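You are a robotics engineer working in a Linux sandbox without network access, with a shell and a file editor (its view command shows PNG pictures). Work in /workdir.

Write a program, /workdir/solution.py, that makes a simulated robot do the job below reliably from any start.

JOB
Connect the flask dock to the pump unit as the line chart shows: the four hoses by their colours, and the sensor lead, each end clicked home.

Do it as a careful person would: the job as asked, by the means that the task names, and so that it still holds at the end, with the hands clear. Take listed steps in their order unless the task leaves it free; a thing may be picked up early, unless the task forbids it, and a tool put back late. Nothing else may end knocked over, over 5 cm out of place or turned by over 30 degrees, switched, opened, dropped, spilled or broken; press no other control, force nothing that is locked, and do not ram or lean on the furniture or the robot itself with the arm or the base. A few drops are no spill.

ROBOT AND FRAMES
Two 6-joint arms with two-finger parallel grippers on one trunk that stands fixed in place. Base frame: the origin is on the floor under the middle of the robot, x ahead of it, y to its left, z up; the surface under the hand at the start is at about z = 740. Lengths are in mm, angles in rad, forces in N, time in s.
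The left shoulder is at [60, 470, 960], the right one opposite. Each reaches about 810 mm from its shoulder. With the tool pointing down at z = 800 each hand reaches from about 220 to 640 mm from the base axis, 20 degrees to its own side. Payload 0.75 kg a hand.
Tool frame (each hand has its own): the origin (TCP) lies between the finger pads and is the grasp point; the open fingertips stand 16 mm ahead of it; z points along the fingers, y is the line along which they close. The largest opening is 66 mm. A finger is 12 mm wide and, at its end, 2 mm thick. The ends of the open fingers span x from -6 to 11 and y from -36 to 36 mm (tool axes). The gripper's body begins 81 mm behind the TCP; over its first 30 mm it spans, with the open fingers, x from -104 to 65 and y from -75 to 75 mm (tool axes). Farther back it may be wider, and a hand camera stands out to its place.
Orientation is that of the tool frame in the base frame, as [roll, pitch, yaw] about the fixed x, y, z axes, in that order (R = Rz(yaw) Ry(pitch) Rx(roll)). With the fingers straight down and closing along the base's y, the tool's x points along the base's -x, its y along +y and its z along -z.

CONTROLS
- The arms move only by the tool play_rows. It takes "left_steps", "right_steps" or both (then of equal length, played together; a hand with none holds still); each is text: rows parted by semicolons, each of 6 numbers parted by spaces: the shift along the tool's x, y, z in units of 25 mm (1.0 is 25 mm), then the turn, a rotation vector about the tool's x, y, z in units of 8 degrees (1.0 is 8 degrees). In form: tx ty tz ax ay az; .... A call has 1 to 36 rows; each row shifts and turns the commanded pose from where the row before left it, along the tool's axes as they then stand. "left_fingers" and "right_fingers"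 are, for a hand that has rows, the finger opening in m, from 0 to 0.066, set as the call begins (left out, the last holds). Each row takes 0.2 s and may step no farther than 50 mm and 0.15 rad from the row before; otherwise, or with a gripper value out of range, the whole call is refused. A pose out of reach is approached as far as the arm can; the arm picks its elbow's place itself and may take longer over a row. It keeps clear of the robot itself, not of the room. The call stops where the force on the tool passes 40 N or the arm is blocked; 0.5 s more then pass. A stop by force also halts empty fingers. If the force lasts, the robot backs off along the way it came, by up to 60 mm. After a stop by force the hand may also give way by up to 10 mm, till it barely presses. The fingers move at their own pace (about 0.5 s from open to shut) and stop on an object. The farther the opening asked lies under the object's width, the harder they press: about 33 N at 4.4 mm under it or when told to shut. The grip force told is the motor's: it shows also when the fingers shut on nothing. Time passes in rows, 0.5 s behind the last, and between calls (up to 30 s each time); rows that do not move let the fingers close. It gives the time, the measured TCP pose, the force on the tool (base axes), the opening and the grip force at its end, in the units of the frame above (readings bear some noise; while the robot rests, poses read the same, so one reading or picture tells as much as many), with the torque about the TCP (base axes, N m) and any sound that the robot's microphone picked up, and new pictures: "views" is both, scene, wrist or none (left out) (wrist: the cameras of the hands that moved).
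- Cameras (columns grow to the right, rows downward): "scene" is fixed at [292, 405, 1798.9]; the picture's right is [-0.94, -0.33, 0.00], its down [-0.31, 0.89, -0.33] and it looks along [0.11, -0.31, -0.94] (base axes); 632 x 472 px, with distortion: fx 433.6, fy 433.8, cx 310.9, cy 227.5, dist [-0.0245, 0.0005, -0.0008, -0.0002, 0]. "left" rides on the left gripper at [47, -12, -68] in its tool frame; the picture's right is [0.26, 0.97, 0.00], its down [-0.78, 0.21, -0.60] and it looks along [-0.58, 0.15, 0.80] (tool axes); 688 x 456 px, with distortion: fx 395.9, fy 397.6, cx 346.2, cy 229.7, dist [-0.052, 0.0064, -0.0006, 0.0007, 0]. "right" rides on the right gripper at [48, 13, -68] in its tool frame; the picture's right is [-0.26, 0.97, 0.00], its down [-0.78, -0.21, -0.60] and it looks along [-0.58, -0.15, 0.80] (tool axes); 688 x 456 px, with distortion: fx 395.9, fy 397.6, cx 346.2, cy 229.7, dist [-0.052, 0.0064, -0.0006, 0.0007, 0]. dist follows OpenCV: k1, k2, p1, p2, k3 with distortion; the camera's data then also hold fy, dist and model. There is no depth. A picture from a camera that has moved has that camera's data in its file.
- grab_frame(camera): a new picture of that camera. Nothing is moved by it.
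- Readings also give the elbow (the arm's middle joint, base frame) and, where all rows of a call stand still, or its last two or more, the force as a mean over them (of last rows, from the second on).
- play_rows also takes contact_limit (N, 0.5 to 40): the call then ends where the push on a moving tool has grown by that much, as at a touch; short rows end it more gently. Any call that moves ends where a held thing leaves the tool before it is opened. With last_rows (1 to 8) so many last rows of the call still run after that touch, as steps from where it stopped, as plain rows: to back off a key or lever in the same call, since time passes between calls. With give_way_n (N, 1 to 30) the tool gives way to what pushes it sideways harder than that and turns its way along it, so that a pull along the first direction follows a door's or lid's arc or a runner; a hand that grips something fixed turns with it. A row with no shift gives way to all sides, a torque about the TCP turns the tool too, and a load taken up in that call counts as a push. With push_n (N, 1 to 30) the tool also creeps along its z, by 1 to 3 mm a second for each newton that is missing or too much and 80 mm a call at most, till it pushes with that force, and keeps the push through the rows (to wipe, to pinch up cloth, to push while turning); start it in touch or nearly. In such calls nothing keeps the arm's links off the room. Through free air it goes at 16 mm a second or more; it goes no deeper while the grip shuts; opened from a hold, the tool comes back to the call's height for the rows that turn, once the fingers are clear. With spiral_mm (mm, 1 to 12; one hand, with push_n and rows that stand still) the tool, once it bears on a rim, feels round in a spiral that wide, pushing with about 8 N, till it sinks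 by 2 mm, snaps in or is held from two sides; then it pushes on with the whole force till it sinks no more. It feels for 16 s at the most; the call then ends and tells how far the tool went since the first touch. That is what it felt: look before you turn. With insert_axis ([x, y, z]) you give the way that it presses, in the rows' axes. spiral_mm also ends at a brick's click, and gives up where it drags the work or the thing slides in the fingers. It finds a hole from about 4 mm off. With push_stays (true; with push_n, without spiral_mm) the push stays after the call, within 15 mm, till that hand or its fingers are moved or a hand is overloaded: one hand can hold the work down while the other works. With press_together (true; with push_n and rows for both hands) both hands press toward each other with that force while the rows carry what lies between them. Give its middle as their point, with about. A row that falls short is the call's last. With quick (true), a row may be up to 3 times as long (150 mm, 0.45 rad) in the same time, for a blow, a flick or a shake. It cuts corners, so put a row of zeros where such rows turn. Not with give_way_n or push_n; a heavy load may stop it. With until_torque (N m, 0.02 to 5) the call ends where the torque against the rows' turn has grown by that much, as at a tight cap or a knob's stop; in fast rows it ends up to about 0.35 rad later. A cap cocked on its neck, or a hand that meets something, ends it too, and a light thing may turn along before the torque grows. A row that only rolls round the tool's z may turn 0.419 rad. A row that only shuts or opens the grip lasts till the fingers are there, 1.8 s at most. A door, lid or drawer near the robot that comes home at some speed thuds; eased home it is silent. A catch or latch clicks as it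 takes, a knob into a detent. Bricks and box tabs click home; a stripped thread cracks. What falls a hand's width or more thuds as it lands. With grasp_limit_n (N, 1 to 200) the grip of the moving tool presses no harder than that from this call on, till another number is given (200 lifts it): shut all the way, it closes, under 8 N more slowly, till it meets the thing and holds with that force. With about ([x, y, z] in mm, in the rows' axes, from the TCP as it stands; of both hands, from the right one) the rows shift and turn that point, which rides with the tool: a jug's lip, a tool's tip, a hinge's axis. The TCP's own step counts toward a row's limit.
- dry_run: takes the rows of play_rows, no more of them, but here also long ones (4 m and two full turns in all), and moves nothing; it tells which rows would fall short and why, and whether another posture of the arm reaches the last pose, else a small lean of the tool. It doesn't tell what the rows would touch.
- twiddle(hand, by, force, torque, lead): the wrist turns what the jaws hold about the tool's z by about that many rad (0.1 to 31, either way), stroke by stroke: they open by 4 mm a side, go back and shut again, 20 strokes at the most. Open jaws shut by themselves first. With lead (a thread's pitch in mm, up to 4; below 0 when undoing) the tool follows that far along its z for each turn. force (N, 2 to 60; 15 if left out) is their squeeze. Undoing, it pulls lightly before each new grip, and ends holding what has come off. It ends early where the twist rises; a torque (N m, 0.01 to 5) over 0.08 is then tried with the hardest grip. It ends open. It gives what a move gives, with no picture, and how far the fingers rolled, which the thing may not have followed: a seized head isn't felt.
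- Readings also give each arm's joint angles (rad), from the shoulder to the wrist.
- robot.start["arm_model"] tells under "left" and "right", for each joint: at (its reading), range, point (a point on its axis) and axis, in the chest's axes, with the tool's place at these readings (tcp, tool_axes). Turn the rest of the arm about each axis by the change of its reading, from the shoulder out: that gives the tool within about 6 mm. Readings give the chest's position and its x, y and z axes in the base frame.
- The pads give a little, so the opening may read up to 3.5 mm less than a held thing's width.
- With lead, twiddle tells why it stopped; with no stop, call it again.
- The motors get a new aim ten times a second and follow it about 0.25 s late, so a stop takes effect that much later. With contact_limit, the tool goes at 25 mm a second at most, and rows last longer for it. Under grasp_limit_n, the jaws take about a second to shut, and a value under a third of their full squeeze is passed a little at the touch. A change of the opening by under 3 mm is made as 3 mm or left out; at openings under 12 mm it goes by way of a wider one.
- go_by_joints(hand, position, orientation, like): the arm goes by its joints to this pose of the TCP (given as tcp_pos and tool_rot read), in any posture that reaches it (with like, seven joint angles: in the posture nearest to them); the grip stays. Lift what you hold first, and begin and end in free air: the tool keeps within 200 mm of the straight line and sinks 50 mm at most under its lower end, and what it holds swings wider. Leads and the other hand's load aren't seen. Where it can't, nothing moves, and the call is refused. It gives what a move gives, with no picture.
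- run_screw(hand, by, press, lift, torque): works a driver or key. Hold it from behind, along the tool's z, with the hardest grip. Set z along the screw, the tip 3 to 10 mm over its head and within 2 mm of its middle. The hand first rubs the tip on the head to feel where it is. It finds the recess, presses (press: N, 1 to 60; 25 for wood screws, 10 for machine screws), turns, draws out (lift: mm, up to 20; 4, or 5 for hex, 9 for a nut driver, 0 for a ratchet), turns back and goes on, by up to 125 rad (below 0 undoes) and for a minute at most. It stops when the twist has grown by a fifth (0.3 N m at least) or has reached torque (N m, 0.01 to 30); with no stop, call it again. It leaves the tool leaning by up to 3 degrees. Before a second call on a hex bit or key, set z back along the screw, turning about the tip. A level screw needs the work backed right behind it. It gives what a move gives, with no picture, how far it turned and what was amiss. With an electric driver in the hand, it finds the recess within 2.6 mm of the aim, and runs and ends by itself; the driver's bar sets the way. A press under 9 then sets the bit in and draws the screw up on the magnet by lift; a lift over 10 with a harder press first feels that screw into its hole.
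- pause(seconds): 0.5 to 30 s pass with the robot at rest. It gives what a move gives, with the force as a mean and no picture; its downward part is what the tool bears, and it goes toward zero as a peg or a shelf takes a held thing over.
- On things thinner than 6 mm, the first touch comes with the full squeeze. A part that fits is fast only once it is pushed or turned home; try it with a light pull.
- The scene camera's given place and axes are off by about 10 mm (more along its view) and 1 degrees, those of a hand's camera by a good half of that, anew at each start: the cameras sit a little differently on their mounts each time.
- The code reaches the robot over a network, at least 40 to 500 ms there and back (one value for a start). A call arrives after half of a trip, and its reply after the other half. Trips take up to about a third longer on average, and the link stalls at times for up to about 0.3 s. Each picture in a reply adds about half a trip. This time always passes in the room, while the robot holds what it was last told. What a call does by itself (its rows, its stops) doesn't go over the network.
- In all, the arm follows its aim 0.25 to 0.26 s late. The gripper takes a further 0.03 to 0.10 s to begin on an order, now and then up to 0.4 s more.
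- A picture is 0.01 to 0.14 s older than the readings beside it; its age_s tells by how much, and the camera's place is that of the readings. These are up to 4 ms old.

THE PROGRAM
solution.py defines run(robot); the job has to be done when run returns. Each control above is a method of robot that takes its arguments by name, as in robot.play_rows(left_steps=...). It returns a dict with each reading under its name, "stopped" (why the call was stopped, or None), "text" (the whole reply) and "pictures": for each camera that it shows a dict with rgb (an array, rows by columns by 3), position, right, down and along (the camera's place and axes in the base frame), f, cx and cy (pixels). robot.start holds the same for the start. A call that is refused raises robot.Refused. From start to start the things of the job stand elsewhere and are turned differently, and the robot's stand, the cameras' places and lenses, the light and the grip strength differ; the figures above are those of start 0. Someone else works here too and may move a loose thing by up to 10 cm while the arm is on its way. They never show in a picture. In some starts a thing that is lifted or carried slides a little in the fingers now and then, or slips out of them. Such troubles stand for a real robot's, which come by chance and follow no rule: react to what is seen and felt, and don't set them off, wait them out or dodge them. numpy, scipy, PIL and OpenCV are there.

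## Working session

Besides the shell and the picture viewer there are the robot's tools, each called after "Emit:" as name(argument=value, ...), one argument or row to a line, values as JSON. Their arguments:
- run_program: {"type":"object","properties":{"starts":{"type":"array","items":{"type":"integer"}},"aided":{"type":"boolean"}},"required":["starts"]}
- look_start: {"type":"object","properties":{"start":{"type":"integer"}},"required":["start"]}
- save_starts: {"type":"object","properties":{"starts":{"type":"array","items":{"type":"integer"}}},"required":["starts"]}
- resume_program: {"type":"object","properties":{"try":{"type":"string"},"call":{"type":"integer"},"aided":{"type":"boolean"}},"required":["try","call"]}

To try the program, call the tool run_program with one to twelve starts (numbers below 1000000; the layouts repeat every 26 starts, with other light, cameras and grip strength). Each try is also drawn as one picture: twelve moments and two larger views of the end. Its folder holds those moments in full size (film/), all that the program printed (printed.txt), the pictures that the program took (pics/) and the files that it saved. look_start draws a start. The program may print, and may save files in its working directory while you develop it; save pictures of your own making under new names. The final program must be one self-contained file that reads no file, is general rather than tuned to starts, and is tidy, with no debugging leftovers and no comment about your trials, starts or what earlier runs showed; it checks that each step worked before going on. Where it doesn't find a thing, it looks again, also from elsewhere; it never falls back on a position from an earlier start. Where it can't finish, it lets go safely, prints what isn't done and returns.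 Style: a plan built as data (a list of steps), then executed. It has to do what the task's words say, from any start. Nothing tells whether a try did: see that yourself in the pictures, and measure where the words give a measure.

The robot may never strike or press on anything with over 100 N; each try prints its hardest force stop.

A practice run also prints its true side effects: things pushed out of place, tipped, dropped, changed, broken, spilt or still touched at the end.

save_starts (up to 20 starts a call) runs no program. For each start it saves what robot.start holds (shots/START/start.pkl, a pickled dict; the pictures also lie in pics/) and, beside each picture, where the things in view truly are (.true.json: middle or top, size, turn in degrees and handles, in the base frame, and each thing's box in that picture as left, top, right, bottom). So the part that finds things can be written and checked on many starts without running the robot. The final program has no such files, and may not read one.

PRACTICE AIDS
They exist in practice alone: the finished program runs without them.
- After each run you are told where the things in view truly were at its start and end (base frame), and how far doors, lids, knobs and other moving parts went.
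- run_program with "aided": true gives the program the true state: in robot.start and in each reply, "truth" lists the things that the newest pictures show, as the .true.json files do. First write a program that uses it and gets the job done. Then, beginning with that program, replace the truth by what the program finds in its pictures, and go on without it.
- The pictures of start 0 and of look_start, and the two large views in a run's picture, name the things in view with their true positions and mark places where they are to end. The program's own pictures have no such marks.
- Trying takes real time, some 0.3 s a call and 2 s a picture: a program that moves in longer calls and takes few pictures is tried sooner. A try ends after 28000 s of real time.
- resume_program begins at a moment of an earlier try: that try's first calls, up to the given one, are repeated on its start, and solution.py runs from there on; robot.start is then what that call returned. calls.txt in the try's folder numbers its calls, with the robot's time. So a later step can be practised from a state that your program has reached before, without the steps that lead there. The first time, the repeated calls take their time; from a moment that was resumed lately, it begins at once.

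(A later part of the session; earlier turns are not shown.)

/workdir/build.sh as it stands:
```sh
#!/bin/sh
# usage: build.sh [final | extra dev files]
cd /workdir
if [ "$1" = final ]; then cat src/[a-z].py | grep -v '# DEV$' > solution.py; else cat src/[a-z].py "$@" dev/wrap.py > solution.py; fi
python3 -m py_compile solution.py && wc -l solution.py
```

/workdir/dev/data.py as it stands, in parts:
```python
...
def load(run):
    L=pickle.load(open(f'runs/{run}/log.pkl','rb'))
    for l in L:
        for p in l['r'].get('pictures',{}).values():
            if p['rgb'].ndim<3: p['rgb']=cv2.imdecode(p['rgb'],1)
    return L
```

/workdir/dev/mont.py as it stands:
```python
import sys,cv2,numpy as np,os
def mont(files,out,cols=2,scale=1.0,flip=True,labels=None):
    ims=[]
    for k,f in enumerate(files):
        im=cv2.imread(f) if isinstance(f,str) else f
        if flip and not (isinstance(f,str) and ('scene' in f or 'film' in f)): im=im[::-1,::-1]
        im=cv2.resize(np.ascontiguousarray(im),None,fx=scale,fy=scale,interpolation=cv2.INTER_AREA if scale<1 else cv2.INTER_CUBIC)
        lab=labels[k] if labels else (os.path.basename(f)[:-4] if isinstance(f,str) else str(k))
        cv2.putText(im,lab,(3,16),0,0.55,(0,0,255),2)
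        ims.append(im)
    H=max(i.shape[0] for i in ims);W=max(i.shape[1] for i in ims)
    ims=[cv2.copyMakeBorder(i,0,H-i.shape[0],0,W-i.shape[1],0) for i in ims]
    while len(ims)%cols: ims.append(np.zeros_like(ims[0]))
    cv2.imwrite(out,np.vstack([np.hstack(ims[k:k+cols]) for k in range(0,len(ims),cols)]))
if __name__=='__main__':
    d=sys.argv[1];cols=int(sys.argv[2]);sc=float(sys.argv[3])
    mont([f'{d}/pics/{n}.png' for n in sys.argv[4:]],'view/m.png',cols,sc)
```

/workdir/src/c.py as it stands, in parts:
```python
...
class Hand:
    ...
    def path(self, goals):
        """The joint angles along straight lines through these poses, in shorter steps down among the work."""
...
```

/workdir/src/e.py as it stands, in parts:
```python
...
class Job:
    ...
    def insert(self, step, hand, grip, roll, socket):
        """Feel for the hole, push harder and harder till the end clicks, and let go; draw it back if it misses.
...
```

Emit:
run_program(
  starts=[169,170,171,172,174,175],
  aided=true,
)

```text
start 169: the program ran to its end; ended at 847 s after 412 calls; force stops 0; side effects: none; picture: runs/042_start169/film.png
truly, at the start (base frame, mm): red hose middle [424.0, 44.0, 745.0]; hose coupling middle [485.0, 331.0, 749.0], turned -114.0 degrees; hose coupling middle [385.0, -248.0, 748.0], turned -12.0 degrees; green hose middle [251.0, 188.0, 743.0]; hose coupling middle [237.0, 485.0, 748.0], turned -175.0 degrees; hose coupling middle [265.0, -109.0, 748.0], turned -9.0 degrees; blue hose middle [436.0, 132.0, 745.0]; hose coupling middle [452.0, 429.0, 748.0], turned 177.0 degrees; hose coupling middle [421.0, -164.0, 748.0], turned -7.0 degrees; yellow hose middle [339.0, 164.0, 743.0]; hose coupling middle [356.0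, 461.0, 748.0], turned 180.0 degrees; hose coupling middle [324.0, -132.0, 748.0], turned -5.0 degrees; sensor lead middle [457.0, -36.0, 743.0]; sensor plug middle [436.0, -271.0, 747.0], turned 175.0 degrees; line chart middle [769.0, 126.0, 918.0], turned -92.0 degrees
truly, at the end (base frame, mm): red hose middle [364.0, 139.0, 760.0]; hose coupling middle [499.0, 305.0, 785.0], turned 89.0 degrees; hose coupling middle [499.0, 45.0, 785.0], turned -90.0 degrees; green hose middle [350.0, 86.0, 762.0]; hose coupling middle [499.0, 195.0, 785.0], turned -90.0 degrees; hose coupling middle [499.0, -10.0, 785.0], turned -90.0 degrees; blue hose middle [390.0, 148.0, 760.0]; hose coupling middle [499.0, 360.0, 785.0], turned 57.0 degrees; hose coupling middle [498.0, -65.0, 785.0], turned -82.0 degrees; yellow hose middle [375.0, 77.0, 760.0]; hose coupling middle [499.0, 250.0, 785.0], turned -86.0 degrees; hose coupling middle [499.0, -120.0, 785.0], turned 111.0 degrees; sensor lead middle [429.0, -20.0, 752.0]; sensor plug middle [496.0, -178.0, 785.0], turned 127.0 degrees
exposure {'left': 0.634702904257355, 'right': 0.6468593522283028}

start 170: the program ran to its end; ended at 1031 s after 493 calls; force stops 0; side effects: none; picture: runs/042_start170/film.png
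truly, at the start (base frame, mm): red hose middle [406.0, 29.0, 743.0]; hose coupling middle [452.0, 322.0, 748.0], turned -10.0 degrees; hose coupling middle [360.0, -264.0, 748.0], turned -12.0 degrees; green hose middle [307.0, 188.0, 743.0]; hose coupling middle [349.0, 482.0, 748.0], turned 174.0 degrees; hose coupling middle [265.0, -107.0, 748.0], turned -20.0 degrees; blue hose middle [346.0, 26.0, 743.0]; hose coupling middle [401.0, 318.0, 748.0], turned 171.0 degrees; hose coupling middle [292.0, -266.0, 748.0], turned -169.0 degrees; yellow hose middle [291.0, 141.0, 745.0]; hose coupling middle [293.0, 438.0, 748.0], turned -1.0 degrees; hose coupling middle [301.0, -156.0, 748.0], turned -175.0 degrees; sensor lead middle [450.0, -18.0, 743.0]; sensor plug middle [420.0, -247.0, 747.0], turned 178.0 degrees; line chart middle [766.0, 156.0, 918.0], turned -87.0 degrees
truly, at the end (base frame, mm): red hose middle [356.0, 153.0, 763.0]; hose coupling middle [499.0, 305.0, 785.0], turned -89.0 degrees; hose coupling middle [499.0, 45.0, 785.0], turned -90.0 degrees; green hose middle [355.0, 123.0, 763.0]; hose coupling middle [499.0, 195.0, 785.0], turned 89.0 degrees; hose coupling middle [499.0, -10.0, 785.0], turned 91.0 degrees; blue hose middle [386.0, 146.0, 771.0]; hose coupling middle [499.0, 360.0, 785.0], turned -89.0 degrees; hose coupling middle [499.0, -65.0, 785.0], turned -92.0 degrees; yellow hose middle [372.0, 67.0, 760.0]; hose coupling middle [499.0, 250.0, 785.0], turned -87.0 degrees; hose coupling middle [499.0, -120.0, 785.0], turned -92.0 degrees; sensor lead middle [433.0, -11.0, 752.0]; sensor plug middle [496.0, -178.0, 785.0], turned -100.0 degrees
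exposure {'left': 0.6056289332704884, 'right': 0.5959695908167392}
green to HIGHLAND: the left hand stopped in row 1 (left hand): the held thing left the tool; the commanded pose is now the measured one
green to HIGHLAND: the left hand stopped in row 4 (left hand): the held thing left the tool; the commanded pose is now the measured one
blue to TAP 3: the end has slid in the fingers

start 171: the program ran to its end; ended at 764 s after 407 calls; force stops 1, the hardest at 40 N; side effects: none; picture: runs/042_start171/film.png
truly, at the start (base frame, mm): red hose middle [399.0, 0.0, 745.0]; hose coupling middle [497.0, 277.0, 749.0], turned -32.0 degrees; hose coupling middle [350.0, -291.0, 748.0], turned 180.0 degrees; green hose middle [273.0, 213.0, 743.0]; hose coupling middle [302.0, 508.0, 748.0], turned 177.0 degrees; hose coupling middle [245.0, -83.0, 748.0], turned -18.0 degrees; blue hose middle [454.0, 137.0, 743.0]; hose coupling middle [418.0, 432.0, 748.0], turned -173.0 degrees; hose coupling middle [495.0, -157.0, 748.0], turned 3.0 degrees; yellow hose middle [289.0, 47.0, 743.0]; hose coupling middle [296.0, 344.0, 748.0], turned -178.0 degrees; hose coupling middle [282.0, -250.0, 748.0], turned -3.0 degrees; sensor lead middle [478.0, -30.0, 745.0]; sensor plug middle [472.0, -264.0, 747.0], turned 173.0 degrees
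truly, at the end (base frame, mm): red hose middle [354.0, 176.0, 760.0]; hose coupling middle [499.0, 305.0, 785.0], turned -80.0 degrees; hose coupling middle [499.0, 45.0, 785.0], turned -90.0 degrees; green hose middle [352.0, 80.0, 761.0]; hose coupling middle [499.0, 195.0, 785.0], turned -88.0 degrees; hose coupling middle [499.0, -10.0, 785.0], turned 105.0 degrees; blue hose middle [391.0, 148.0, 758.0]; hose coupling middle [499.0, 360.0, 785.0], turned 89.0 degrees; hose coupling middle [499.0, -65.0, 785.0], turned 92.0 degrees; yellow hose middle [371.0, 68.0, 768.0]; hose coupling middle [499.0, 250.0, 785.0], turned 73.0 degrees; hose coupling middle [499.0, -120.0, 785.0], turned -93.0 degrees; sensor lead middle [426.0, -12.0, 760.0]; sensor plug middle [496.0, -178.0, 785.0], turned -90.0 degrees
exposure {'left': 0.6700851099176048, 'right': 0.5473582559619282}

start 172: the program ran to its end; ended at 837 s after 415 calls; force stops 0; side effects: none; picture: runs/042_start172/film.png
truly, at the start (base frame, mm): red hose middle [375.0, -89.0, 745.0]; hose coupling middle [360.0, 205.0, 750.0], turned -67.0 degrees; hose coupling middle [333.0, -381.0, 750.0], turned -122.0 degrees; green hose middle [278.0, 132.0, 747.0]; hose coupling middle [283.0, 427.0, 749.0], turned -171.0 degrees; hose coupling middle [317.0, -161.0, 749.0], turned 2.0 degrees; blue hose middle [448.0, 49.0, 743.0]; hose coupling middle [473.0, 341.0, 748.0], turned -175.0 degrees; hose coupling middle [386.0, -241.0, 748.0], turned -18.0 degrees; yellow hose middle [294.0, 60.0, 745.0]; hose coupling middle [341.0, 353.0, 750.0], turned -115.0 degrees; hose coupling middle [228.0, -229.0, 750.0], turned -94.0 degrees; sensor lead middle [466.0, -158.0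, 744.0]; sensor plug middle [431.0, -394.0, 747.0], turned -5.0 degrees
truly, at the end (base frame, mm): red hose middle [357.0, 66.0, 764.0]; hose coupling middle [499.0, 205.0, 785.0], turned 96.0 degrees; green hose middle [363.0, 10.0, 770.0]; hose coupling middle [499.0, 95.0, 785.0], turned -90.0 degrees; hose coupling middle [499.0, -110.0, 785.0], turned -92.0 degrees; blue hose middle [389.0, 48.0, 760.0]; hose coupling middle [499.0, 260.0, 785.0], turned -50.0 degrees; hose coupling middle [499.0, -165.0, 785.0], turned -92.0 degrees; yellow hose middle [372.0, -31.0, 768.0]; hose coupling middle [499.0, 150.0, 785.0], turned 92.0 degrees; hose coupling middle [499.0, -220.0, 785.0], turned 83.0 degrees; sensor lead middle [430.0, -132.0, 753.0]; sensor plug middle [496.0, -278.0, 785.0], turned 96.0 degrees
exposure {'left': 0.5818701954400594, 'right': 0.5518336122438082}

start 174: the program ran to its end; ended at 709 s after 375 calls; force stops 0; side effects: none; picture: runs/042_start174/film.png
truly, at the start (base frame, mm): red hose middle [341.0, -39.0, 743.0]; hose coupling middle [362.0, 258.0, 748.0], turned -5.0 degrees; hose coupling middle [319.0, -335.0, 748.0], turned -7.0 degrees; green hose middle [236.0, 42.0, 743.0]; hose coupling middle [238.0, 339.0, 748.0], turned -178.0 degrees; hose coupling middle [235.0, -255.0, 748.0], turned -12.0 degrees; blue hose middle [379.0, 121.0, 743.0]; hose coupling middle [374.0, 418.0, 748.0], turned -178.0 degrees; hose coupling middle [383.0, -176.0, 748.0], turned -169.0 degrees; yellow hose middle [300.0, 86.0, 743.0]; hose coupling middle [299.0, 384.0, 748.0], turned -177.0 degrees; hose coupling middle [302.0, -211.0, 748.0], turned -1.0 degrees; sensor lead middle [457.0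, -100.0, 743.0]
truly, at the end (base frame, mm): red hose middle [355.0, 131.0, 759.0]; hose coupling middle [499.0, 255.0, 785.0], turned -68.0 degrees; hose coupling middle [499.0, -5.0, 785.0], turned -92.0 degrees; green hose middle [351.0, 41.0, 761.0]; hose coupling middle [499.0, 145.0, 785.0], turned -89.0 degrees; hose coupling middle [499.0, -60.0, 785.0], turned -91.0 degrees; blue hose middle [389.0, 97.0, 760.0]; hose coupling middle [499.0, 310.0, 785.0], turned -89.0 degrees; hose coupling middle [499.0, -115.0, 785.0], turned 116.0 degrees; yellow hose middle [372.0, 18.0, 763.0]; hose coupling middle [499.0, 200.0, 785.0], turned -88.0 degrees; hose coupling middle [499.0, -170.0, 785.0], turned 158.0 degrees; sensor lead middle [429.0, -78.0, 753.0]; sensor plug middle [495.0, -228.0, 786.0], turned -67.0 degrees
exposure {'left': 0.704901210730661, 'right': 0.5697661830781504}

start 175: the program ran to its end; ended at 813 s after 427 calls; force stops 0; side effects: none; picture: runs/042_start175/film.png
truly, at the start (base frame, mm): red hose middle [327.0, 8.0, 743.0]; hose coupling middle [344.0, 304.0, 748.0], turned -4.0 degrees; hose coupling middle [310.0, -289.0, 748.0], turned -7.0 degrees; green hose middle [259.0, 16.0, 743.0]; hose coupling middle [268.0, 313.0, 748.0], turned -179.0 degrees; hose coupling middle [250.0, -281.0, 748.0], turned -16.0 degrees; blue hose middle [439.0, 212.0, 745.0]; hose coupling middle [393.0, 505.0, 749.0], turned 2.0 degrees; hose coupling middle [477.0, -83.0, 748.0], turned -173.0 degrees; yellow hose middle [377.0, 238.0, 745.0]; hose coupling middle [450.0, 526.0, 748.0], turned 168.0 degrees; hose coupling middle [271.0, -36.0, 749.0], turned -97.0 degrees; sensor lead middle [456.0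, -38.0, 745.0]; sensor plug middle [444.0, -274.0, 747.0], turned 174.0 degrees
truly, at the end (base frame, mm): red hose middle [354.0, 183.0, 761.0]; hose coupling middle [499.0, 305.0, 785.0], turned 4.0 degrees; hose coupling middle [499.0, 45.0, 785.0], turned -91.0 degrees; green hose middle [351.0, 96.0, 762.0]; hose coupling middle [499.0, 195.0, 785.0], turned -88.0 degrees; hose coupling middle [499.0, -10.0, 785.0], turned -88.0 degrees; blue hose middle [390.0, 146.0, 759.0]; hose coupling middle [499.0, 360.0, 785.0], turned -87.0 degrees; hose coupling middle [499.0, -65.0, 785.0], turned 93.0 degrees; yellow hose middle [373.0, 66.0, 760.0]; hose coupling middle [499.0, 250.0, 785.0], turned 80.0 degrees; hose coupling middle [499.0, -120.0, 785.0], turned 91.0 degrees; sensor lead middle [422.0, -16.0, 761.0]; sensor plug middle [496.0, -178.0, 785.0], turned -84.0 degrees
exposure {'left': 0.6359135509834839, 'right': 0.5780199363426445}
```

```bash
cd /workdir; ./sv 042; python3 dev/t3.py 042 | cut -c1-200 | grep -v 'e(2\.'; ./sc 042_start174 $(./st 042_start174 | tail -1 | sed -E 's/.*@([0-9]+).*/\1/') 'entered|searched|pushed|snap|relaxed|inspected black'; ./build.sh final; awk 'length>120' solution.py; grep -nE 'say\(|DEV|_truth|tell\(' solution.py; sed -n '/def insert(self/,/def plug_in/p' solution.py
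```

```text
042_start169 -1.6:496 -2.2:499 -2.5:498 -2.2:499 -2.:499 -1.7:499 -2.:499 -1.9:499 -1.9:499  att 11 high 0 snaps 9
042_start170 -1.5:496 -2.:499 -2.:499 -2.4:499 -2.:499 -1.8:499 -2.1:499 -2.:499 -2.2:499  att 14 high 0 snaps 9
042_start171 -1.3:496 -1.9:499 -2.1:499 -2.1:499 -2.6:499 -2.4:499 -2.2:499 -2.4:499 -2.3:499  att 11 high 1 snaps 9
264 pick/set_fingers l t500 [289.8 459.6 760.1] F [-2 -4 4] op 18.5 stopped in row 1 (left hand): the force on the tool passed its limit at 40 N (the 
042_start172 -1.6:496 -2.3:499 -1.9:499 -2.2:499 -2.2:499 -2.:499 -2.3:499 -2.6:499 -2.3:499  att 11 high 0 snaps 9
042_start174 -0.6:495 -2.1:499 -2.:499 -1.9:499 -2.3:499 -2.1:499 -2.1:499 -2.3:499 -2.:499  att 10 high 0 snaps 9
042_start175 -1.4:496 -2.3:499 -2.5:499 -1.6:499 -2.2:499 -2.1:499 -2.1:499 -2.1:499 -2.1:499  att 11 high 0 snaps 9
l -30 100 3 direct 2 miss [-3.9  0.3 -0.1] entered(missed) [ 2.9 -0.3 -1.2]
l 100 260 13 direct 13 miss [-4.1  0.  -0.2] entered(missed) 0.0
l 260 600 10 direct 10 miss [-3.9  0.3 -0.1] entered(missed) 0.0
r -400 -150 9 direct 6 miss [-3.7 -0.1  0.1] entered(missed) [ 2.6  0.1 -1.6]
r -150 -30 12 direct 9 miss [-4.2  0.1  0.4] entered(missed) [ 1.1  1.9 -0.5]
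r -30 100 7 direct 2 miss [-3.9 -0.3  0.1] entered(missed) [ 1.9  1.5 -0.4]
042 171 336 r -120 [-5.9  0.7  0.3] | e(1.1 2.1 0.0) s(2.5 -0.9 -0.1) p10(7.6 -0.9 0.5) p12(11.3 -0.9 0.2) p18(14.2 -0.5 -0.7)
042 172 315 r -110 [-4.3 -0.6  0.3] | e(-0.3 3.0 -1.1) s(1.0 -1.6 -0.6) s(3.2 -0.6 -0.9) p12(9.4 -0.4 -1.4) p18(14.4 -0.9 -1.0)
042 175 293 r 45 [-4.  -0.6 -0.6] | e(1.1 3.2 0.2) s(1.5 -1.1 0.0) p10(5.7 -0.7 1.0) p12(7.3 -0.8 0.6) p18(9.6 -0.6 0.6)
042 175 363 r -10 [-2.4 -0.8  0.3] | e(1.0 2.7 0.3) s(4.0 -0.4 -0.9) p12(10.7 -0.4 -0.8) p18(16.1 -0.3 -0.9) p16(17.1 0.0 -1.1)
 entered [ 2.9 0. -1.8] [-0.2 0.7 0.2] TRUE [488, -228, 785] tilt 90
 searched [ 3.5 -0.6 -1.7] [-0.2 0.3 0.1] TRUE [489, -228, 785] tilt 90
 pushed 12 [ 5.6 -0.1 -1.8] [0.1 0.3 0.2] TRUE [491, -228, 785] tilt 90
341 push/press r t645 [ 494.6 -220.7 798.8] F [-13 4 -8] op 12.4 snap 
 pushed 18 [10. -0.4 0.1] [ 0. -0.3 -0.2] TRUE [495, -228, 786] tilt 87
 pushed 16 [10.8 -0.3 -0.3] [-0.3 0.2 -0.3] TRUE [495, -228, 786] tilt 86
 relaxed [10.5 -0.5 -0.1] [ 0. -0.1 -0.1] TRUE [495, -228, 786] tilt 87
 inspected black pump SENSOR [-0.6 -0.4 0.1] support 0.98 TRUE [495, -228, 786] tilt 87
1396 solution.py
    def insert(self, step, hand, grip, roll, socket):
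        """Feel for the hole, push harder and harder till the end clicks, and let go; draw it back if it misses.
        Returns whether the end is left in the socket."""
        shape = shape_of(step.colour)

        def tool_with_tip(at, pitch=0, yaw=0):
            return tool_for(socket @ pose(at) @ spin(y=pitch, z=yaw) @ shift(x=-shape.tip), grip, roll)

        def tip():
            return place(inverse(socket) @ hand.tool @ grip, [shape.tip, 0, 0])

        def depth():
            return tip()[0] if norm(tip()[1:]) < 4.5 else 0

        def search(centre, radius):
            centre = np.r_[max(depth(), 0) + 2, centre]
            hand.press(*map(tool_with_tip, [*centre + circle(0, radius, 8), centre]), load=hand.yielding(socket, 4))

        def push(force, wiggle):
            turns = [*circle(0, wiggle, 4)[:, 1:], (0, 0)]
            with suppress(Trouble):
                hand.press(*[tool_with_tip(tip() + [4, 0, 0], *turn) for turn in turns],
                           load=hand.yielding(socket, force), ease=(0, 0))

        def is_over():
            return "snap" in hand.heard or hand.stopped

        self.begun.add(step)
        self.fumbles[step] = 0
        if tip()[0] < 0:
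            hand.press(tool_with_tip((0, 0, 0)), tool_with_tip((6, 0, 0)), load=hand.yielding(socket, 0.6))
        centre = np.zeros(2)
        for radius in self.SEARCHES:
            if depth() < 3 and not is_over():
                centre = np.clip(centre - 0.6 * tip()[1:], -4, 4)   # friction holds the tip back from where it is sent
                search(centre, radius)
            if depth() < 3 and norm(tip()[1:]) < 1.5 and not is_over():
                push(10, 0)
        for force, wiggle in self.PUSHES:
            if depth() >= 3 and not is_over():
                push(force, wiggle)
        if "snap" in hand.heard:
            self.done.append(step)
            push(16, 0)
        elif depth() < 6:
            hand.press(tool_with_tip((-20, 0, 0)))
            return False
        hand.press(tool_with_tip(tip() - [1.5, 0, 0]))
        hand.set_fingers(loose(shape))
        hand.go(tool_for(socket @ shift(x=-shape.front - 3), grip, roll, 25),
                tool_for(socket @ shift(x=-70), grip, roll, 90))
        return True

    def plug_in(self, step, hand, grip, roll, sighted):
```

Emit:
run_program(
  starts=[202,203,204,205,206,207,208,209,210,211,212,225],
)

```text
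start 202: the program ran to its end; ended at 831 s after 438 calls; force stops 0; side effects: none; picture: runs/043_start202/film.png
truly, at the start (base frame, mm): red hose middle [308.0, -75.0, 745.0]; hose coupling middle [379.0, 213.0, 748.0], turned -18.0 degrees; hose coupling middle [254.0, -368.0, 748.0], turned 175.0 degrees; green hose middle [220.0, 96.0, 743.0]; hose coupling middle [217.0, 393.0, 748.0], turned -177.0 degrees; hose coupling middle [222.0, -201.0, 748.0], turned -12.0 degrees; blue hose middle [392.0, 108.0, 743.0]; hose coupling middle [374.0, 404.0, 748.0], turned -175.0 degrees; hose coupling middle [408.0, -189.0, 748.0], turned -3.0 degrees; yellow hose middle [331.0, 153.0, 743.0]; hose coupling middle [338.0, 448.0, 748.0], turned 178.0 degrees; hose coupling middle [344.0, -143.0, 748.0], turned 1.0 degrees; sensor lead middle [451.0, -59.0, 743.0]; sensor plug middle [431.0, -285.0, 747.0], turned -176.0 degrees; line chart middle [773.0, 65.0, 918.0], turned -89.0 degrees
truly, at the end (base frame, mm): red hose middle [354.0, 127.0, 759.0]; hose coupling middle [499.0, 255.0, 785.0], turned -88.0 degrees; hose coupling middle [499.0, -5.0, 785.0], turned -91.0 degrees; green hose middle [351.0, 33.0, 762.0]; hose coupling middle [499.0, 145.0, 785.0], turned -89.0 degrees; hose coupling middle [499.0, -60.0, 785.0], turned -100.0 degrees; blue hose middle [390.0, 98.0, 760.0]; hose coupling middle [499.0, 310.0, 785.0], turned 80.0 degrees; hose coupling middle [499.0, -115.0, 785.0], turned -90.0 degrees; yellow hose middle [372.0, 20.0, 763.0]; hose coupling middle [499.0, 200.0, 785.0], turned -57.0 degrees; hose coupling middle [499.0, -170.0, 785.0], turned -88.0 degrees; sensor lead middle [436.0, -57.0, 753.0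]; sensor plug middle [496.0, -228.0, 786.0], turned 79.0 degrees
red to HOUSE: the end is not to be made out in the fingers

start 203: the program ran to its end; ended at 1678 s after 851 calls; force stops 0; side effects: none; picture: runs/043_start203/film.png
truly, at the start (base frame, mm): red hose middle [400.0, 213.0, 743.0]; hose coupling middle [375.0, 509.0, 748.0], turned 4.0 degrees; hose coupling middle [425.0, -83.0, 748.0], turned 2.0 degrees; green hose middle [330.0, 30.0, 743.0]; hose coupling middle [322.0, 327.0, 748.0], turned -176.0 degrees; hose coupling middle [338.0, -267.0, 748.0], turned -11.0 degrees; blue hose middle [476.0, 70.0, 743.0]; hose coupling middle [451.0, 367.0, 748.0], turned -174.0 degrees; hose coupling middle [502.0, -225.0, 748.0], turned -166.0 degrees; yellow hose middle [257.0, 52.0, 743.0]; hose coupling middle [222.0, 347.0, 748.0], turned -170.0 degrees; hose coupling middle [292.0, -243.0, 748.0], turned 5.0 degrees; sensor lead middle [473.0, -56.0, 746.0]; sensor plug middle [456.0, -293.0, 747.0], turned 13.0 degrees
truly, at the end (base frame, mm): red hose middle [355.0, 165.0, 758.0]; hose coupling middle [498.0, 305.0, 785.0], turned 62.0 degrees; hose coupling middle [499.0, 45.0, 785.0], turned 96.0 degrees; green hose middle [351.0, 91.0, 761.0]; hose coupling middle [499.0, 195.0, 785.0], turned -69.0 degrees; hose coupling middle [499.0, -10.0, 785.0], turned -94.0 degrees; blue hose middle [404.0, 145.0, 759.0]; hose coupling middle [499.0, 360.0, 785.0], turned 87.0 degrees; hose coupling middle [499.0, -65.0, 785.0], turned 92.0 degrees; yellow hose middle [372.0, 70.0, 764.0]; hose coupling middle [499.0, 250.0, 785.0], turned -80.0 degrees; hose coupling middle [499.0, -120.0, 785.0], turned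 -91.0 degrees; sensor lead middle [426.0, 6.0, 763.0]; sensor plug middle [495.0, -177.0, 786.0], turned -91.0 degrees
black to SENSOR: the fingers shut to 0.0 mm, which is not the sleeve
black to SENSOR: the end does not lie where it was seen
black to SENSOR: the end does not lie where it was seen
black to SENSOR: the end is not to be made out in the fingers
black to SENSOR: the fingers shut to 0.0 mm, which is not the sleeve
black to SENSOR: the end is not to be made out in the fingers
black to SENSOR: the end is not to be made out in the fingers
black to SENSOR: the end is not to be made out in the fingers
black to SENSOR: the end is not to be made out in the fingers

start 204: the program ran to its end; ended at 858 s after 446 calls; force stops 0; side effects: none; picture: runs/043_start204/film.png
truly, at the start (base frame, mm): red hose middle [333.0, 25.0, 743.0]; hose coupling middle [360.0, 321.0, 748.0], turned -6.0 degrees; hose coupling middle [306.0, -271.0, 748.0], turned -8.0 degrees; green hose middle [253.0, 141.0, 743.0]; hose coupling middle [259.0, 438.0, 748.0], turned -179.0 degrees; hose coupling middle [248.0, -156.0, 748.0], turned -13.0 degrees; blue hose middle [477.0, 56.0, 743.0]; hose coupling middle [463.0, 353.0, 748.0], turned -176.0 degrees; hose coupling middle [491.0, -241.0, 748.0], turned -168.0 degrees; yellow hose middle [410.0, 90.0, 743.0]; hose coupling middle [413.0, 387.0, 748.0], turned -177.0 degrees; hose coupling middle [409.0, -207.0, 748.0], turned -2.0 degrees; sensor lead middle [464.0, -50.0, 745.0]; sensor plug middle [447.0, -286.0, 747.0], turned 177.0 degrees; line chart middle [760.0, 73.0, 918.0], turned -86.0 degrees
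truly, at the end (base frame, mm): red hose middle [354.0, 178.0, 762.0]; hose coupling middle [499.0, 305.0, 785.0], turned -91.0 degrees; hose coupling middle [499.0, 45.0, 785.0], turned -123.0 degrees; green hose middle [350.0, 85.0, 761.0]; hose coupling middle [499.0, 195.0, 785.0], turned -89.0 degrees; hose coupling middle [499.0, -10.0, 785.0], turned -90.0 degrees; blue hose middle [407.0, 135.0, 764.0]; hose coupling middle [499.0, 360.0, 785.0], turned -89.0 degrees; hose coupling middle [499.0, -65.0, 785.0], turned 92.0 degrees; yellow hose middle [373.0, 66.0, 758.0]; hose coupling middle [499.0, 250.0, 785.0], turned -80.0 degrees; hose coupling middle [499.0, -120.0, 785.0], turned 115.0 degrees; sensor lead middle [430.0, 4.0, 757.0]; sensor plug middle [496.0, -178.0, 785.0], turned 94.0 degrees

start 205: the program ran to its end; ended at 878 s after 446 calls; force stops 0; side effects: none; picture: runs/043_start205/film.png
truly, at the start (base frame, mm): red hose middle [491.0, 76.0, 745.0]; hose coupling middle [475.0, 372.0, 749.0], turned -22.0 degrees; hose coupling middle [491.0, -221.0, 748.0], turned -179.0 degrees; green hose middle [323.0, -24.0, 743.0]; hose coupling middle [275.0, 268.0, 748.0], turned -1.0 degrees; hose coupling middle [358.0, -317.0, 748.0], turned -4.0 degrees; blue hose middle [447.0, 94.0, 743.0]; hose coupling middle [512.0, 384.0, 748.0], turned 166.0 degrees; hose coupling middle [395.0, -198.0, 748.0], turned -13.0 degrees; yellow hose middle [356.0, 63.0, 745.0]; hose coupling middle [381.0, 347.0, 748.0], turned 15.0 degrees; hose coupling middle [227.0, -200.0, 748.0], turned 148.0 degrees; sensor lead middle [463.0, -109.0, 745.0]; sensor plug middle [423.0, -344.0, 747.0], turned -8.0 degrees
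truly, at the end (base frame, mm): red hose middle [360.0, 116.0, 759.0]; hose coupling middle [499.0, 255.0, 785.0], turned -86.0 degrees; hose coupling middle [499.0, -5.0, 785.0], turned 91.0 degrees; green hose middle [351.0, 41.0, 761.0]; hose coupling middle [499.0, 145.0, 785.0], turned -88.0 degrees; hose coupling middle [499.0, -60.0, 785.0], turned -91.0 degrees; blue hose middle [395.0, 92.0, 766.0]; hose coupling middle [499.0, 310.0, 785.0], turned 91.0 degrees; hose coupling middle [499.0, -115.0, 785.0], turned 87.0 degrees; yellow hose middle [373.0, 17.0, 761.0]; hose coupling middle [499.0, 200.0, 785.0], turned 89.0 degrees; hose coupling middle [499.0, -170.0, 785.0], turned 91.0 degrees; sensor lead middle [425.0, -61.0, 765.0]; sensor plug middle [496.0, -228.0, 785.0], turned 92.0 degrees

start 206: the program ran to its end; ended at 849 s after 414 calls; force stops 0; side effects: none; picture: runs/043_start206/film.png
truly, at the start (base frame, mm): red hose middle [261.0, -93.0, 743.0]; hose coupling middle [272.0, 204.0, 748.0], turned -3.0 degrees; hose coupling middle [250.0, -390.0, 748.0], turned -5.0 degrees; green hose middle [292.0, 111.0, 743.0]; hose coupling middle [306.0, 408.0, 748.0], turned 180.0 degrees; hose coupling middle [278.0, -186.0, 748.0], turned -17.0 degrees; blue hose middle [444.0, 45.0, 743.0]; hose coupling middle [480.0, 339.0, 748.0], turned 174.0 degrees; hose coupling middle [408.0, -250.0, 748.0], turned -174.0 degrees; yellow hose middle [334.0, -63.0, 743.0]; hose coupling middle [329.0, 234.0, 748.0], turned -176.0 degrees; hose coupling middle [340.0, -360.0, 748.0], turned 0.0 degrees; sensor lead middle [482.0, -143.0, 743.0]; sensor plug middle [487.0, -380.0, 747.0], turned 178.0 degrees
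truly, at the end (base frame, mm): red hose middle [360.0, 42.0, 761.0]; hose coupling middle [499.0, 205.0, 785.0], turned -88.0 degrees; hose coupling middle [499.0, -55.0, 785.0], turned -91.0 degrees; green hose middle [352.0, -17.0, 762.0]; hose coupling middle [499.0, 95.0, 785.0], turned -88.0 degrees; hose coupling middle [499.0, -110.0, 785.0], turned -128.0 degrees; blue hose middle [389.0, 48.0, 760.0]; hose coupling middle [499.0, 260.0, 785.0], turned -64.0 degrees; hose coupling middle [499.0, -165.0, 785.0], turned -93.0 degrees; yellow hose middle [378.0, -17.0, 761.0]; hose coupling middle [499.0, 150.0, 785.0], turned -77.0 degrees; hose coupling middle [499.0, -220.0, 785.0], turned -92.0 degrees; sensor lead middle [430.0, -124.0, 752.0]; sensor plug middle [496.0, -278.0, 785.0], turned -71.0 degrees

start 207: the program ran to its end; ended at 779 s after 409 calls; force stops 0; side effects: none; picture: runs/043_start207/film.png
truly, at the start (base frame, mm): red hose middle [518.0, 52.0, 743.0]; hose coupling middle [492.0, 348.0, 748.0], turned 4.0 degrees; hose coupling middle [543.0, -244.0, 748.0], turned 2.0 degrees; green hose middle [288.0, 86.0, 743.0]; hose coupling middle [309.0, 382.0, 748.0], turned 178.0 degrees; hose coupling middle [267.0, -211.0, 748.0], turned -16.0 degrees; blue hose middle [372.0, 14.0, 745.0]; hose coupling middle [440.0, 301.0, 748.0], turned -21.0 degrees; hose coupling middle [354.0, -281.0, 748.0], turned -178.0 degrees; yellow hose middle [393.0, 71.0, 743.0]; hose coupling middle [366.0, 367.0, 748.0], turned -166.0 degrees; hose coupling middle [419.0, -225.0, 748.0], turned 2.0 degrees; sensor lead middle [501.0, -32.0, 744.0]; sensor plug middle [504.0, -268.0, 747.0], turned -174.0 degrees
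truly, at the end (base frame, mm): red hose middle [503.0, 228.0, 760.0]; hose coupling middle [549.0, 305.0, 785.0], turned -90.0 degrees; hose coupling middle [549.0, 45.0, 785.0], turned -91.0 degrees; green hose middle [401.0, 95.0, 760.0]; hose coupling middle [549.0, 195.0, 785.0], turned -55.0 degrees; hose coupling middle [549.0, -10.0, 785.0], turned -88.0 degrees; blue hose middle [440.0, 147.0, 760.0]; hose coupling middle [549.0, 360.0, 785.0], turned 86.0 degrees; hose coupling middle [549.0, -65.0, 785.0], turned 83.0 degrees; yellow hose middle [423.0, 67.0, 759.0]; hose coupling middle [549.0, 250.0, 785.0], turned -77.0 degrees; hose coupling middle [549.0, -120.0, 785.0], turned -168.0 degrees; sensor lead middle [475.0, -7.0, 763.0]; sensor plug middle [546.0, -178.0, 785.0], turned 92.0 degrees

start 208: the program ran to its end; ended at 841 s after 407 calls; force stops 0; side effects: none; picture: runs/043_start208/film.png
truly, at the start (base frame, mm): red hose middle [445.0, -16.0, 745.0]; hose coupling middle [548.0, 263.0, 748.0], turned 162.0 degrees; hose coupling middle [358.0, -299.0, 748.0], turned -13.0 degrees; green hose middle [344.0, 193.0, 745.0]; hose coupling middle [382.0, 486.0, 748.0], turned -9.0 degrees; hose coupling middle [261.0, -89.0, 749.0], turned -164.0 degrees; blue hose middle [463.0, 14.0, 743.0]; hose coupling middle [472.0, 311.0, 748.0], turned 179.0 degrees; hose coupling middle [450.0, -283.0, 748.0], turned -178.0 degrees; yellow hose middle [305.0, 0.0, 743.0]; hose coupling middle [273.0, 293.0, 748.0], turned -170.0 degrees; hose coupling middle [340.0, -292.0, 748.0], turned -1.0 degrees; sensor lead middle [504.0, -68.0, 743.0]; sensor plug middle [503.0, -301.0, 747.0], turned -174.0 degrees
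truly, at the end (base frame, mm): red hose middle [404.0, 132.0, 760.0]; hose coupling middle [549.0, 255.0, 785.0], turned -84.0 degrees; hose coupling middle [549.0, -5.0, 785.0], turned -91.0 degrees; green hose middle [401.0, 38.0, 761.0]; hose coupling middle [549.0, 145.0, 785.0], turned -89.0 degrees; hose coupling middle [549.0, -60.0, 785.0], turned -91.0 degrees; blue hose middle [440.0, 97.0, 760.0]; hose coupling middle [549.0, 310.0, 785.0], turned 51.0 degrees; hose coupling middle [549.0, -115.0, 785.0], turned -99.0 degrees; yellow hose middle [421.0, 18.0, 767.0]; hose coupling middle [549.0, 200.0, 785.0], turned -88.0 degrees; hose coupling middle [549.0, -170.0, 785.0], turned -93.0 degrees; sensor lead middle [482.0, -61.0, 752.0]; sensor plug middle [546.0, -228.0, 785.0], turned 94.0 degrees

start 209: the program ran to its end; ended at 890 s after 471 calls; force stops 0; side effects: none; picture: runs/043_start209/film.png
truly, at the start (base frame, mm): red hose middle [439.0, 114.0, 743.0]; hose coupling middle [401.0, 408.0, 748.0], turned 6.0 degrees; hose coupling middle [479.0, -180.0, 748.0], turned 4.0 degrees; green hose middle [296.0, 80.0, 743.0]; hose coupling middle [349.0, 372.0, 748.0], turned 177.0 degrees; hose coupling middle [238.0, -211.0, 748.0], turned -46.0 degrees; blue hose middle [448.0, 17.0, 745.0]; hose coupling middle [476.0, 312.0, 748.0], turned 177.0 degrees; hose coupling middle [430.0, -278.0, 748.0], turned -1.0 degrees; yellow hose middle [297.0, -40.0, 745.0]; hose coupling middle [301.0, 256.0, 748.0], turned 178.0 degrees; hose coupling middle [300.0, -337.0, 748.0], turned 0.0 degrees; sensor lead middle [460.0, -118.0, 744.0]; sensor plug middle [460.0, -352.0, 747.0], turned -180.0 degrees
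truly, at the end (base frame, mm): red hose middle [446.0, 98.0, 758.0]; hose coupling middle [499.0, 205.0, 785.0], turned -90.0 degrees; hose coupling middle [499.0, -55.0, 785.0], turned -90.0 degrees; green hose middle [351.0, -7.0, 759.0]; hose coupling middle [499.0, 95.0, 785.0], turned -89.0 degrees; hose coupling middle [499.0, -110.0, 785.0], turned -92.0 degrees; blue hose middle [389.0, 47.0, 760.0]; hose coupling middle [499.0, 260.0, 785.0], turned -72.0 degrees; hose coupling middle [499.0, -165.0, 785.0], turned -92.0 degrees; yellow hose middle [373.0, -31.0, 761.0]; hose coupling middle [499.0, 150.0, 785.0], turned 88.0 degrees; hose coupling middle [499.0, -220.0, 785.0], turned -93.0 degrees; sensor lead middle [438.0, -98.0, 753.0]; sensor plug middle [496.0, -278.0, 785.0], turned -98.0 degrees

start 210: the program ran to its end; ended at 898 s after 445 calls; force stops 0; side effects: none; picture: runs/043_start210/film.png
truly, at the start (base frame, mm): red hose middle [476.0, 67.0, 743.0]; hose coupling middle [466.0, 364.0, 748.0], turned 1.0 degrees; hose coupling middle [485.0, -230.0, 748.0], turned -1.0 degrees; green hose middle [316.0, 208.0, 743.0]; hose coupling middle [345.0, 501.0, 748.0], turned -174.0 degrees; hose coupling middle [274.0, -82.0, 748.0], turned -178.0 degrees; blue hose middle [406.0, 182.0, 745.0]; hose coupling middle [450.0, 476.0, 748.0], turned -9.0 degrees; hose coupling middle [327.0, -102.0, 749.0], turned 169.0 degrees; yellow hose middle [349.0, 16.0, 746.0]; hose coupling middle [242.0, 289.0, 749.0], turned 13.0 degrees; hose coupling middle [392.0, -275.0, 750.0], turned -128.0 degrees; sensor lead middle [452.0, -12.0, 744.0]; sensor plug middle [447.0, -242.0, 747.0], turned -178.0 degrees
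truly, at the end (base frame, mm): red hose middle [380.0, 197.0, 760.0]; hose coupling middle [499.0, 305.0, 785.0], turned -91.0 degrees; hose coupling middle [499.0, 45.0, 785.0], turned -95.0 degrees; green hose middle [351.0, 87.0, 762.0]; hose coupling middle [499.0, 195.0, 785.0], turned -88.0 degrees; hose coupling middle [499.0, -10.0, 785.0], turned 86.0 degrees; blue hose middle [396.0, 163.0, 765.0]; hose coupling middle [499.0, 360.0, 785.0], turned 87.0 degrees; hose coupling middle [499.0, -65.0, 785.0], turned 89.0 degrees; yellow hose middle [376.0, 63.0, 765.0]; hose coupling middle [499.0, 250.0, 785.0], turned 93.0 degrees; hose coupling middle [499.0, -120.0, 785.0], turned 89.0 degrees; sensor lead middle [430.0, -2.0, 763.0]; sensor plug middle [496.0, -178.0, 785.0], turned 94.0 degrees

start 211: the program ran to its end; ended at 1144 s after 511 calls; force stops 0; side effects: none; picture: runs/043_start211/film.png
truly, at the start (base frame, mm): red hose middle [304.0, 16.0, 743.0]; hose coupling middle [332.0, 312.0, 748.0], turned -6.0 degrees; hose coupling middle [277.0, -280.0, 748.0], turned -8.0 degrees; green hose middle [274.0, 233.0, 743.0]; hose coupling middle [282.0, 530.0, 748.0], turned -179.0 degrees; hose coupling middle [265.0, -64.0, 748.0], turned -14.0 degrees; blue hose middle [439.0, 180.0, 745.0]; hose coupling middle [353.0, 463.0, 748.0], turned -158.0 degrees; hose coupling middle [484.0, -112.0, 748.0], turned 3.0 degrees; yellow hose middle [394.0, 150.0, 745.0]; hose coupling middle [429.0, 444.0, 748.0], turned -16.0 degrees; hose coupling middle [377.0, -147.0, 748.0], turned 179.0 degrees; sensor lead middle [413.0, 14.0, 746.0]; sensor plug middle [438.0, -156.0, 747.0], turned -179.0 degrees
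truly, at the end (base frame, mm): red hose middle [358.0, 147.0, 761.0]; hose coupling middle [499.0, 305.0, 785.0], turned -67.0 degrees; hose coupling middle [499.0, 45.0, 785.0], turned -92.0 degrees; green hose middle [351.0, 86.0, 763.0]; hose coupling middle [499.0, 195.0, 785.0], turned -88.0 degrees; hose coupling middle [499.0, -10.0, 785.0], turned 95.0 degrees; blue hose middle [387.0, 146.0, 761.0]; hose coupling middle [499.0, 360.0, 785.0], turned -87.0 degrees; hose coupling middle [499.0, -65.0, 785.0], turned -94.0 degrees; yellow hose middle [382.0, 87.0, 763.0]; hose coupling middle [499.0, 250.0, 785.0], turned 90.0 degrees; hose coupling middle [499.0, -120.0, 785.0], turned -91.0 degrees; sensor lead middle [440.0, -17.0, 753.0]; sensor plug middle [496.0, -178.0, 785.0], turned -90.0 degrees

start 212: the program ran to its end; ended at 906 s after 415 calls; force stops 0; side effects: none; picture: runs/043_start212/film.png
truly, at the start (base frame, mm): red hose middle [445.0, 213.0, 743.0]; hose coupling middle [464.0, 510.0, 748.0], turned -4.0 degrees; hose coupling middle [430.0, -84.0, 748.0], turned -3.0 degrees; green hose middle [306.0, 0.0, 743.0]; hose coupling middle [268.0, 295.0, 748.0], turned -170.0 degrees; hose coupling middle [344.0, -294.0, 748.0], turned -5.0 degrees; blue hose middle [360.0, 119.0, 743.0]; hose coupling middle [342.0, 415.0, 748.0], turned -175.0 degrees; hose coupling middle [378.0, -178.0, 748.0], turned -164.0 degrees; yellow hose middle [414.0, 120.0, 744.0]; hose coupling middle [412.0, 418.0, 748.0], turned -178.0 degrees; hose coupling middle [417.0, -177.0, 749.0], turned -47.0 degrees; sensor lead middle [471.0, -5.0, 745.0]; sensor plug middle [437.0, -157.0, 747.0], turned -1.0 degrees
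truly, at the end (base frame, mm): red hose middle [355.0, 158.0, 762.0]; hose coupling middle [499.0, 305.0, 785.0], turned -88.0 degrees; hose coupling middle [499.0, 45.0, 785.0], turned -92.0 degrees; green hose middle [358.0, 134.0, 762.0]; hose coupling middle [499.0, 195.0, 785.0], turned -89.0 degrees; hose coupling middle [499.0, -10.0, 785.0], turned -92.0 degrees; blue hose middle [389.0, 141.0, 763.0]; hose coupling middle [499.0, 360.0, 785.0], turned 81.0 degrees; hose coupling middle [499.0, -65.0, 785.0], turned -104.0 degrees; yellow hose middle [383.0, 90.0, 761.0]; hose coupling middle [499.0, 250.0, 785.0], turned 37.0 degrees; hose coupling middle [499.0, -120.0, 785.0], turned -91.0 degrees; sensor lead middle [472.0, -26.0, 757.0]; sensor plug middle [496.0, -178.0, 785.0], turned 91.0 degrees

start 225: the program ran to its end; ended at 859 s after 445 calls; force stops 0; side effects: none; picture: runs/043_start225/film.png
truly, at the start (base frame, mm): red hose middle [429.0, 195.0, 744.0]; hose coupling middle [443.0, 488.0, 748.0], turned 179.0 degrees; hose coupling middle [493.0, -90.0, 749.0], turned -9.0 degrees; green hose middle [310.0, 201.0, 743.0]; hose coupling middle [297.0, 497.0, 748.0], turned -175.0 degrees; hose coupling middle [323.0, -96.0, 748.0], turned -14.0 degrees; blue hose middle [371.0, 24.0, 743.0]; hose coupling middle [393.0, 320.0, 748.0], turned 177.0 degrees; hose coupling middle [349.0, -272.0, 748.0], turned -20.0 degrees; yellow hose middle [256.0, 49.0, 743.0]; hose coupling middle [226.0, 344.0, 748.0], turned -171.0 degrees; hose coupling middle [286.0, -247.0, 748.0], turned 4.0 degrees; sensor lead middle [453.0, -7.0, 743.0]; sensor plug middle [419.0, -228.0, 747.0], turned 177.0 degrees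; line chart middle [759.0, 108.0, 918.0], turned -89.0 degrees
truly, at the end (base frame, mm): red hose middle [354.0, 179.0, 759.0]; hose coupling middle [499.0, 305.0, 785.0], turned -86.0 degrees; hose coupling middle [499.0, 45.0, 785.0], turned -154.0 degrees; green hose middle [351.0, 91.0, 761.0]; hose coupling middle [499.0, 195.0, 785.0], turned -89.0 degrees; hose coupling middle [499.0, -10.0, 785.0], turned 107.0 degrees; blue hose middle [388.0, 146.0, 764.0]; hose coupling middle [499.0, 360.0, 785.0], turned -88.0 degrees; hose coupling middle [499.0, -65.0, 785.0], turned -92.0 degrees; yellow hose middle [371.0, 68.0, 768.0]; hose coupling middle [499.0, 250.0, 785.0], turned -65.0 degrees; hose coupling middle [499.0, -120.0, 785.0], turned -90.0 degrees; sensor lead middle [436.0, -6.0, 752.0]; sensor plug middle [496.0, -178.0, 785.0], turned 92.0 degrees
```

```bash
cd /workdir && cp solution.py /workdir/src_old6/solution_043.py; for r in runs/043_*; do echo -n "$(basename $r) $(grep -c snap $r/calls.txt); "; done; echo; sed -n '400,406p' runs/043_start203/calls.txt | cut -c1-200; ls runs/043_start203 runs/043_start203/pics | head -20; ls runs/043_start203/pics | wc -l
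```

```text
043_start202 0; 043_start203 0; 043_start204 0; 043_start205 0; 043_start206 0; 043_start207 0; 043_start208 0; 043_start209 0; 043_start210 0; 043_start211 0; 043_start212 0; 043_start225 0; 
400 798.4 s play_rows
401 799.8 s play_rows
402 801.4 s play_rows
403 801.5 s grab_frame
404 802.1 s dry_run
405 811.4 s play_rows
406 813.4 s play_rows
runs/043_start203:
calls.txt
film
film.png
pics
printed.txt
solution.py

runs/043_start203/pics:
000_left.json
000_left.png
000_right.json
000_right.png
000_scene.json
000_scene.png
006_left.json
006_left.png
008_left.json
008_left.png
010_left.json
426
```

View /workdir/runs/043_start203/film.png

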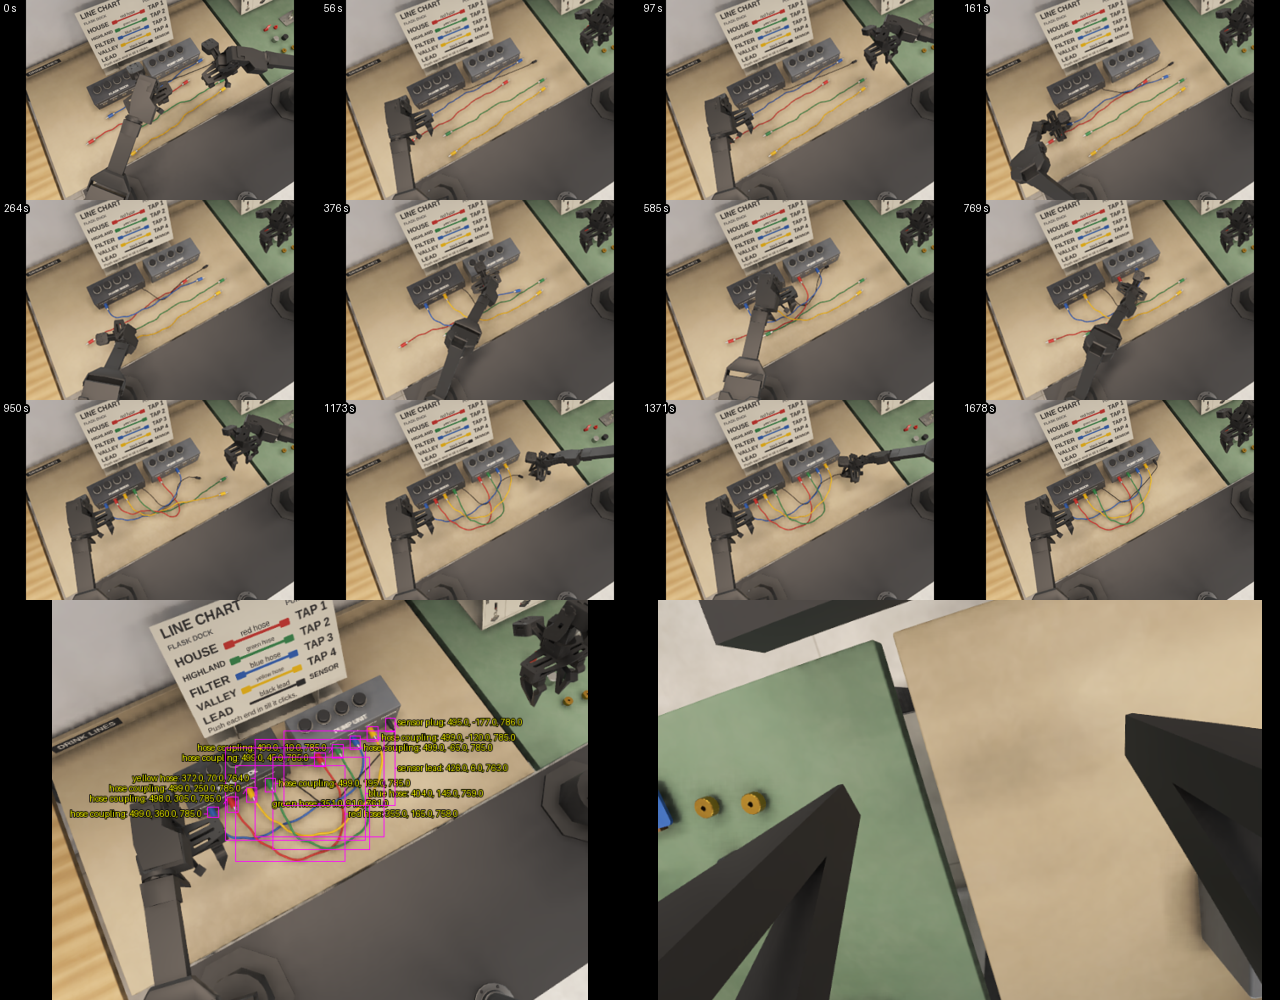

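```bash
cd /workdir && cat > dev/fp.py <<'E'
# fp.py RUN lo hi zmax [cols scale]: close-up pictures of a final-build run
import sys,glob,json,cv2,numpy as np
sys.path.insert(0,'dev')
from mont import mont
run,lo,hi,zmax=sys.argv[1],int(sys.argv[2]),int(sys.argv[3]),float(sys.argv[4])
ims=[];lab=[]
for f in sorted(glob.glob(f'runs/{run}/pics/*.json')):
    n=int(f.split('/')[-1].split('_')[0]);d=json.load(open(f))
    p=d.get('position') or d.get('camera',{}).get('position')
    if lo<=n<=hi and p[2]<zmax: ims.append(np.ascontiguousarray((255*(cv2.imread(f[:-4]+'png')[::-1,::-1]/255)**.75).astype(np.uint8)));lab.append(str(n))
print(lab)
mont(ims[:30],'view/m.png',int(sys.argv[5]),float(sys.argv[6]),flip=False,labels=lab)
E
python3 dev/fp.py 043_start203 540 830 930 6 .33
```

```text
['544', '546', '551', '556', '571', '574', '576', '582', '584', '588', '601', '603', '613', '624', '626', '634', '649', '651', '665', '667', '675', '686', '688', '695', '705', '707', '714', '725', '727', '734', '744', '746', '754', '768', '771', '773', '780', '795', '798', '800', '810', '824', '827', '829']
```

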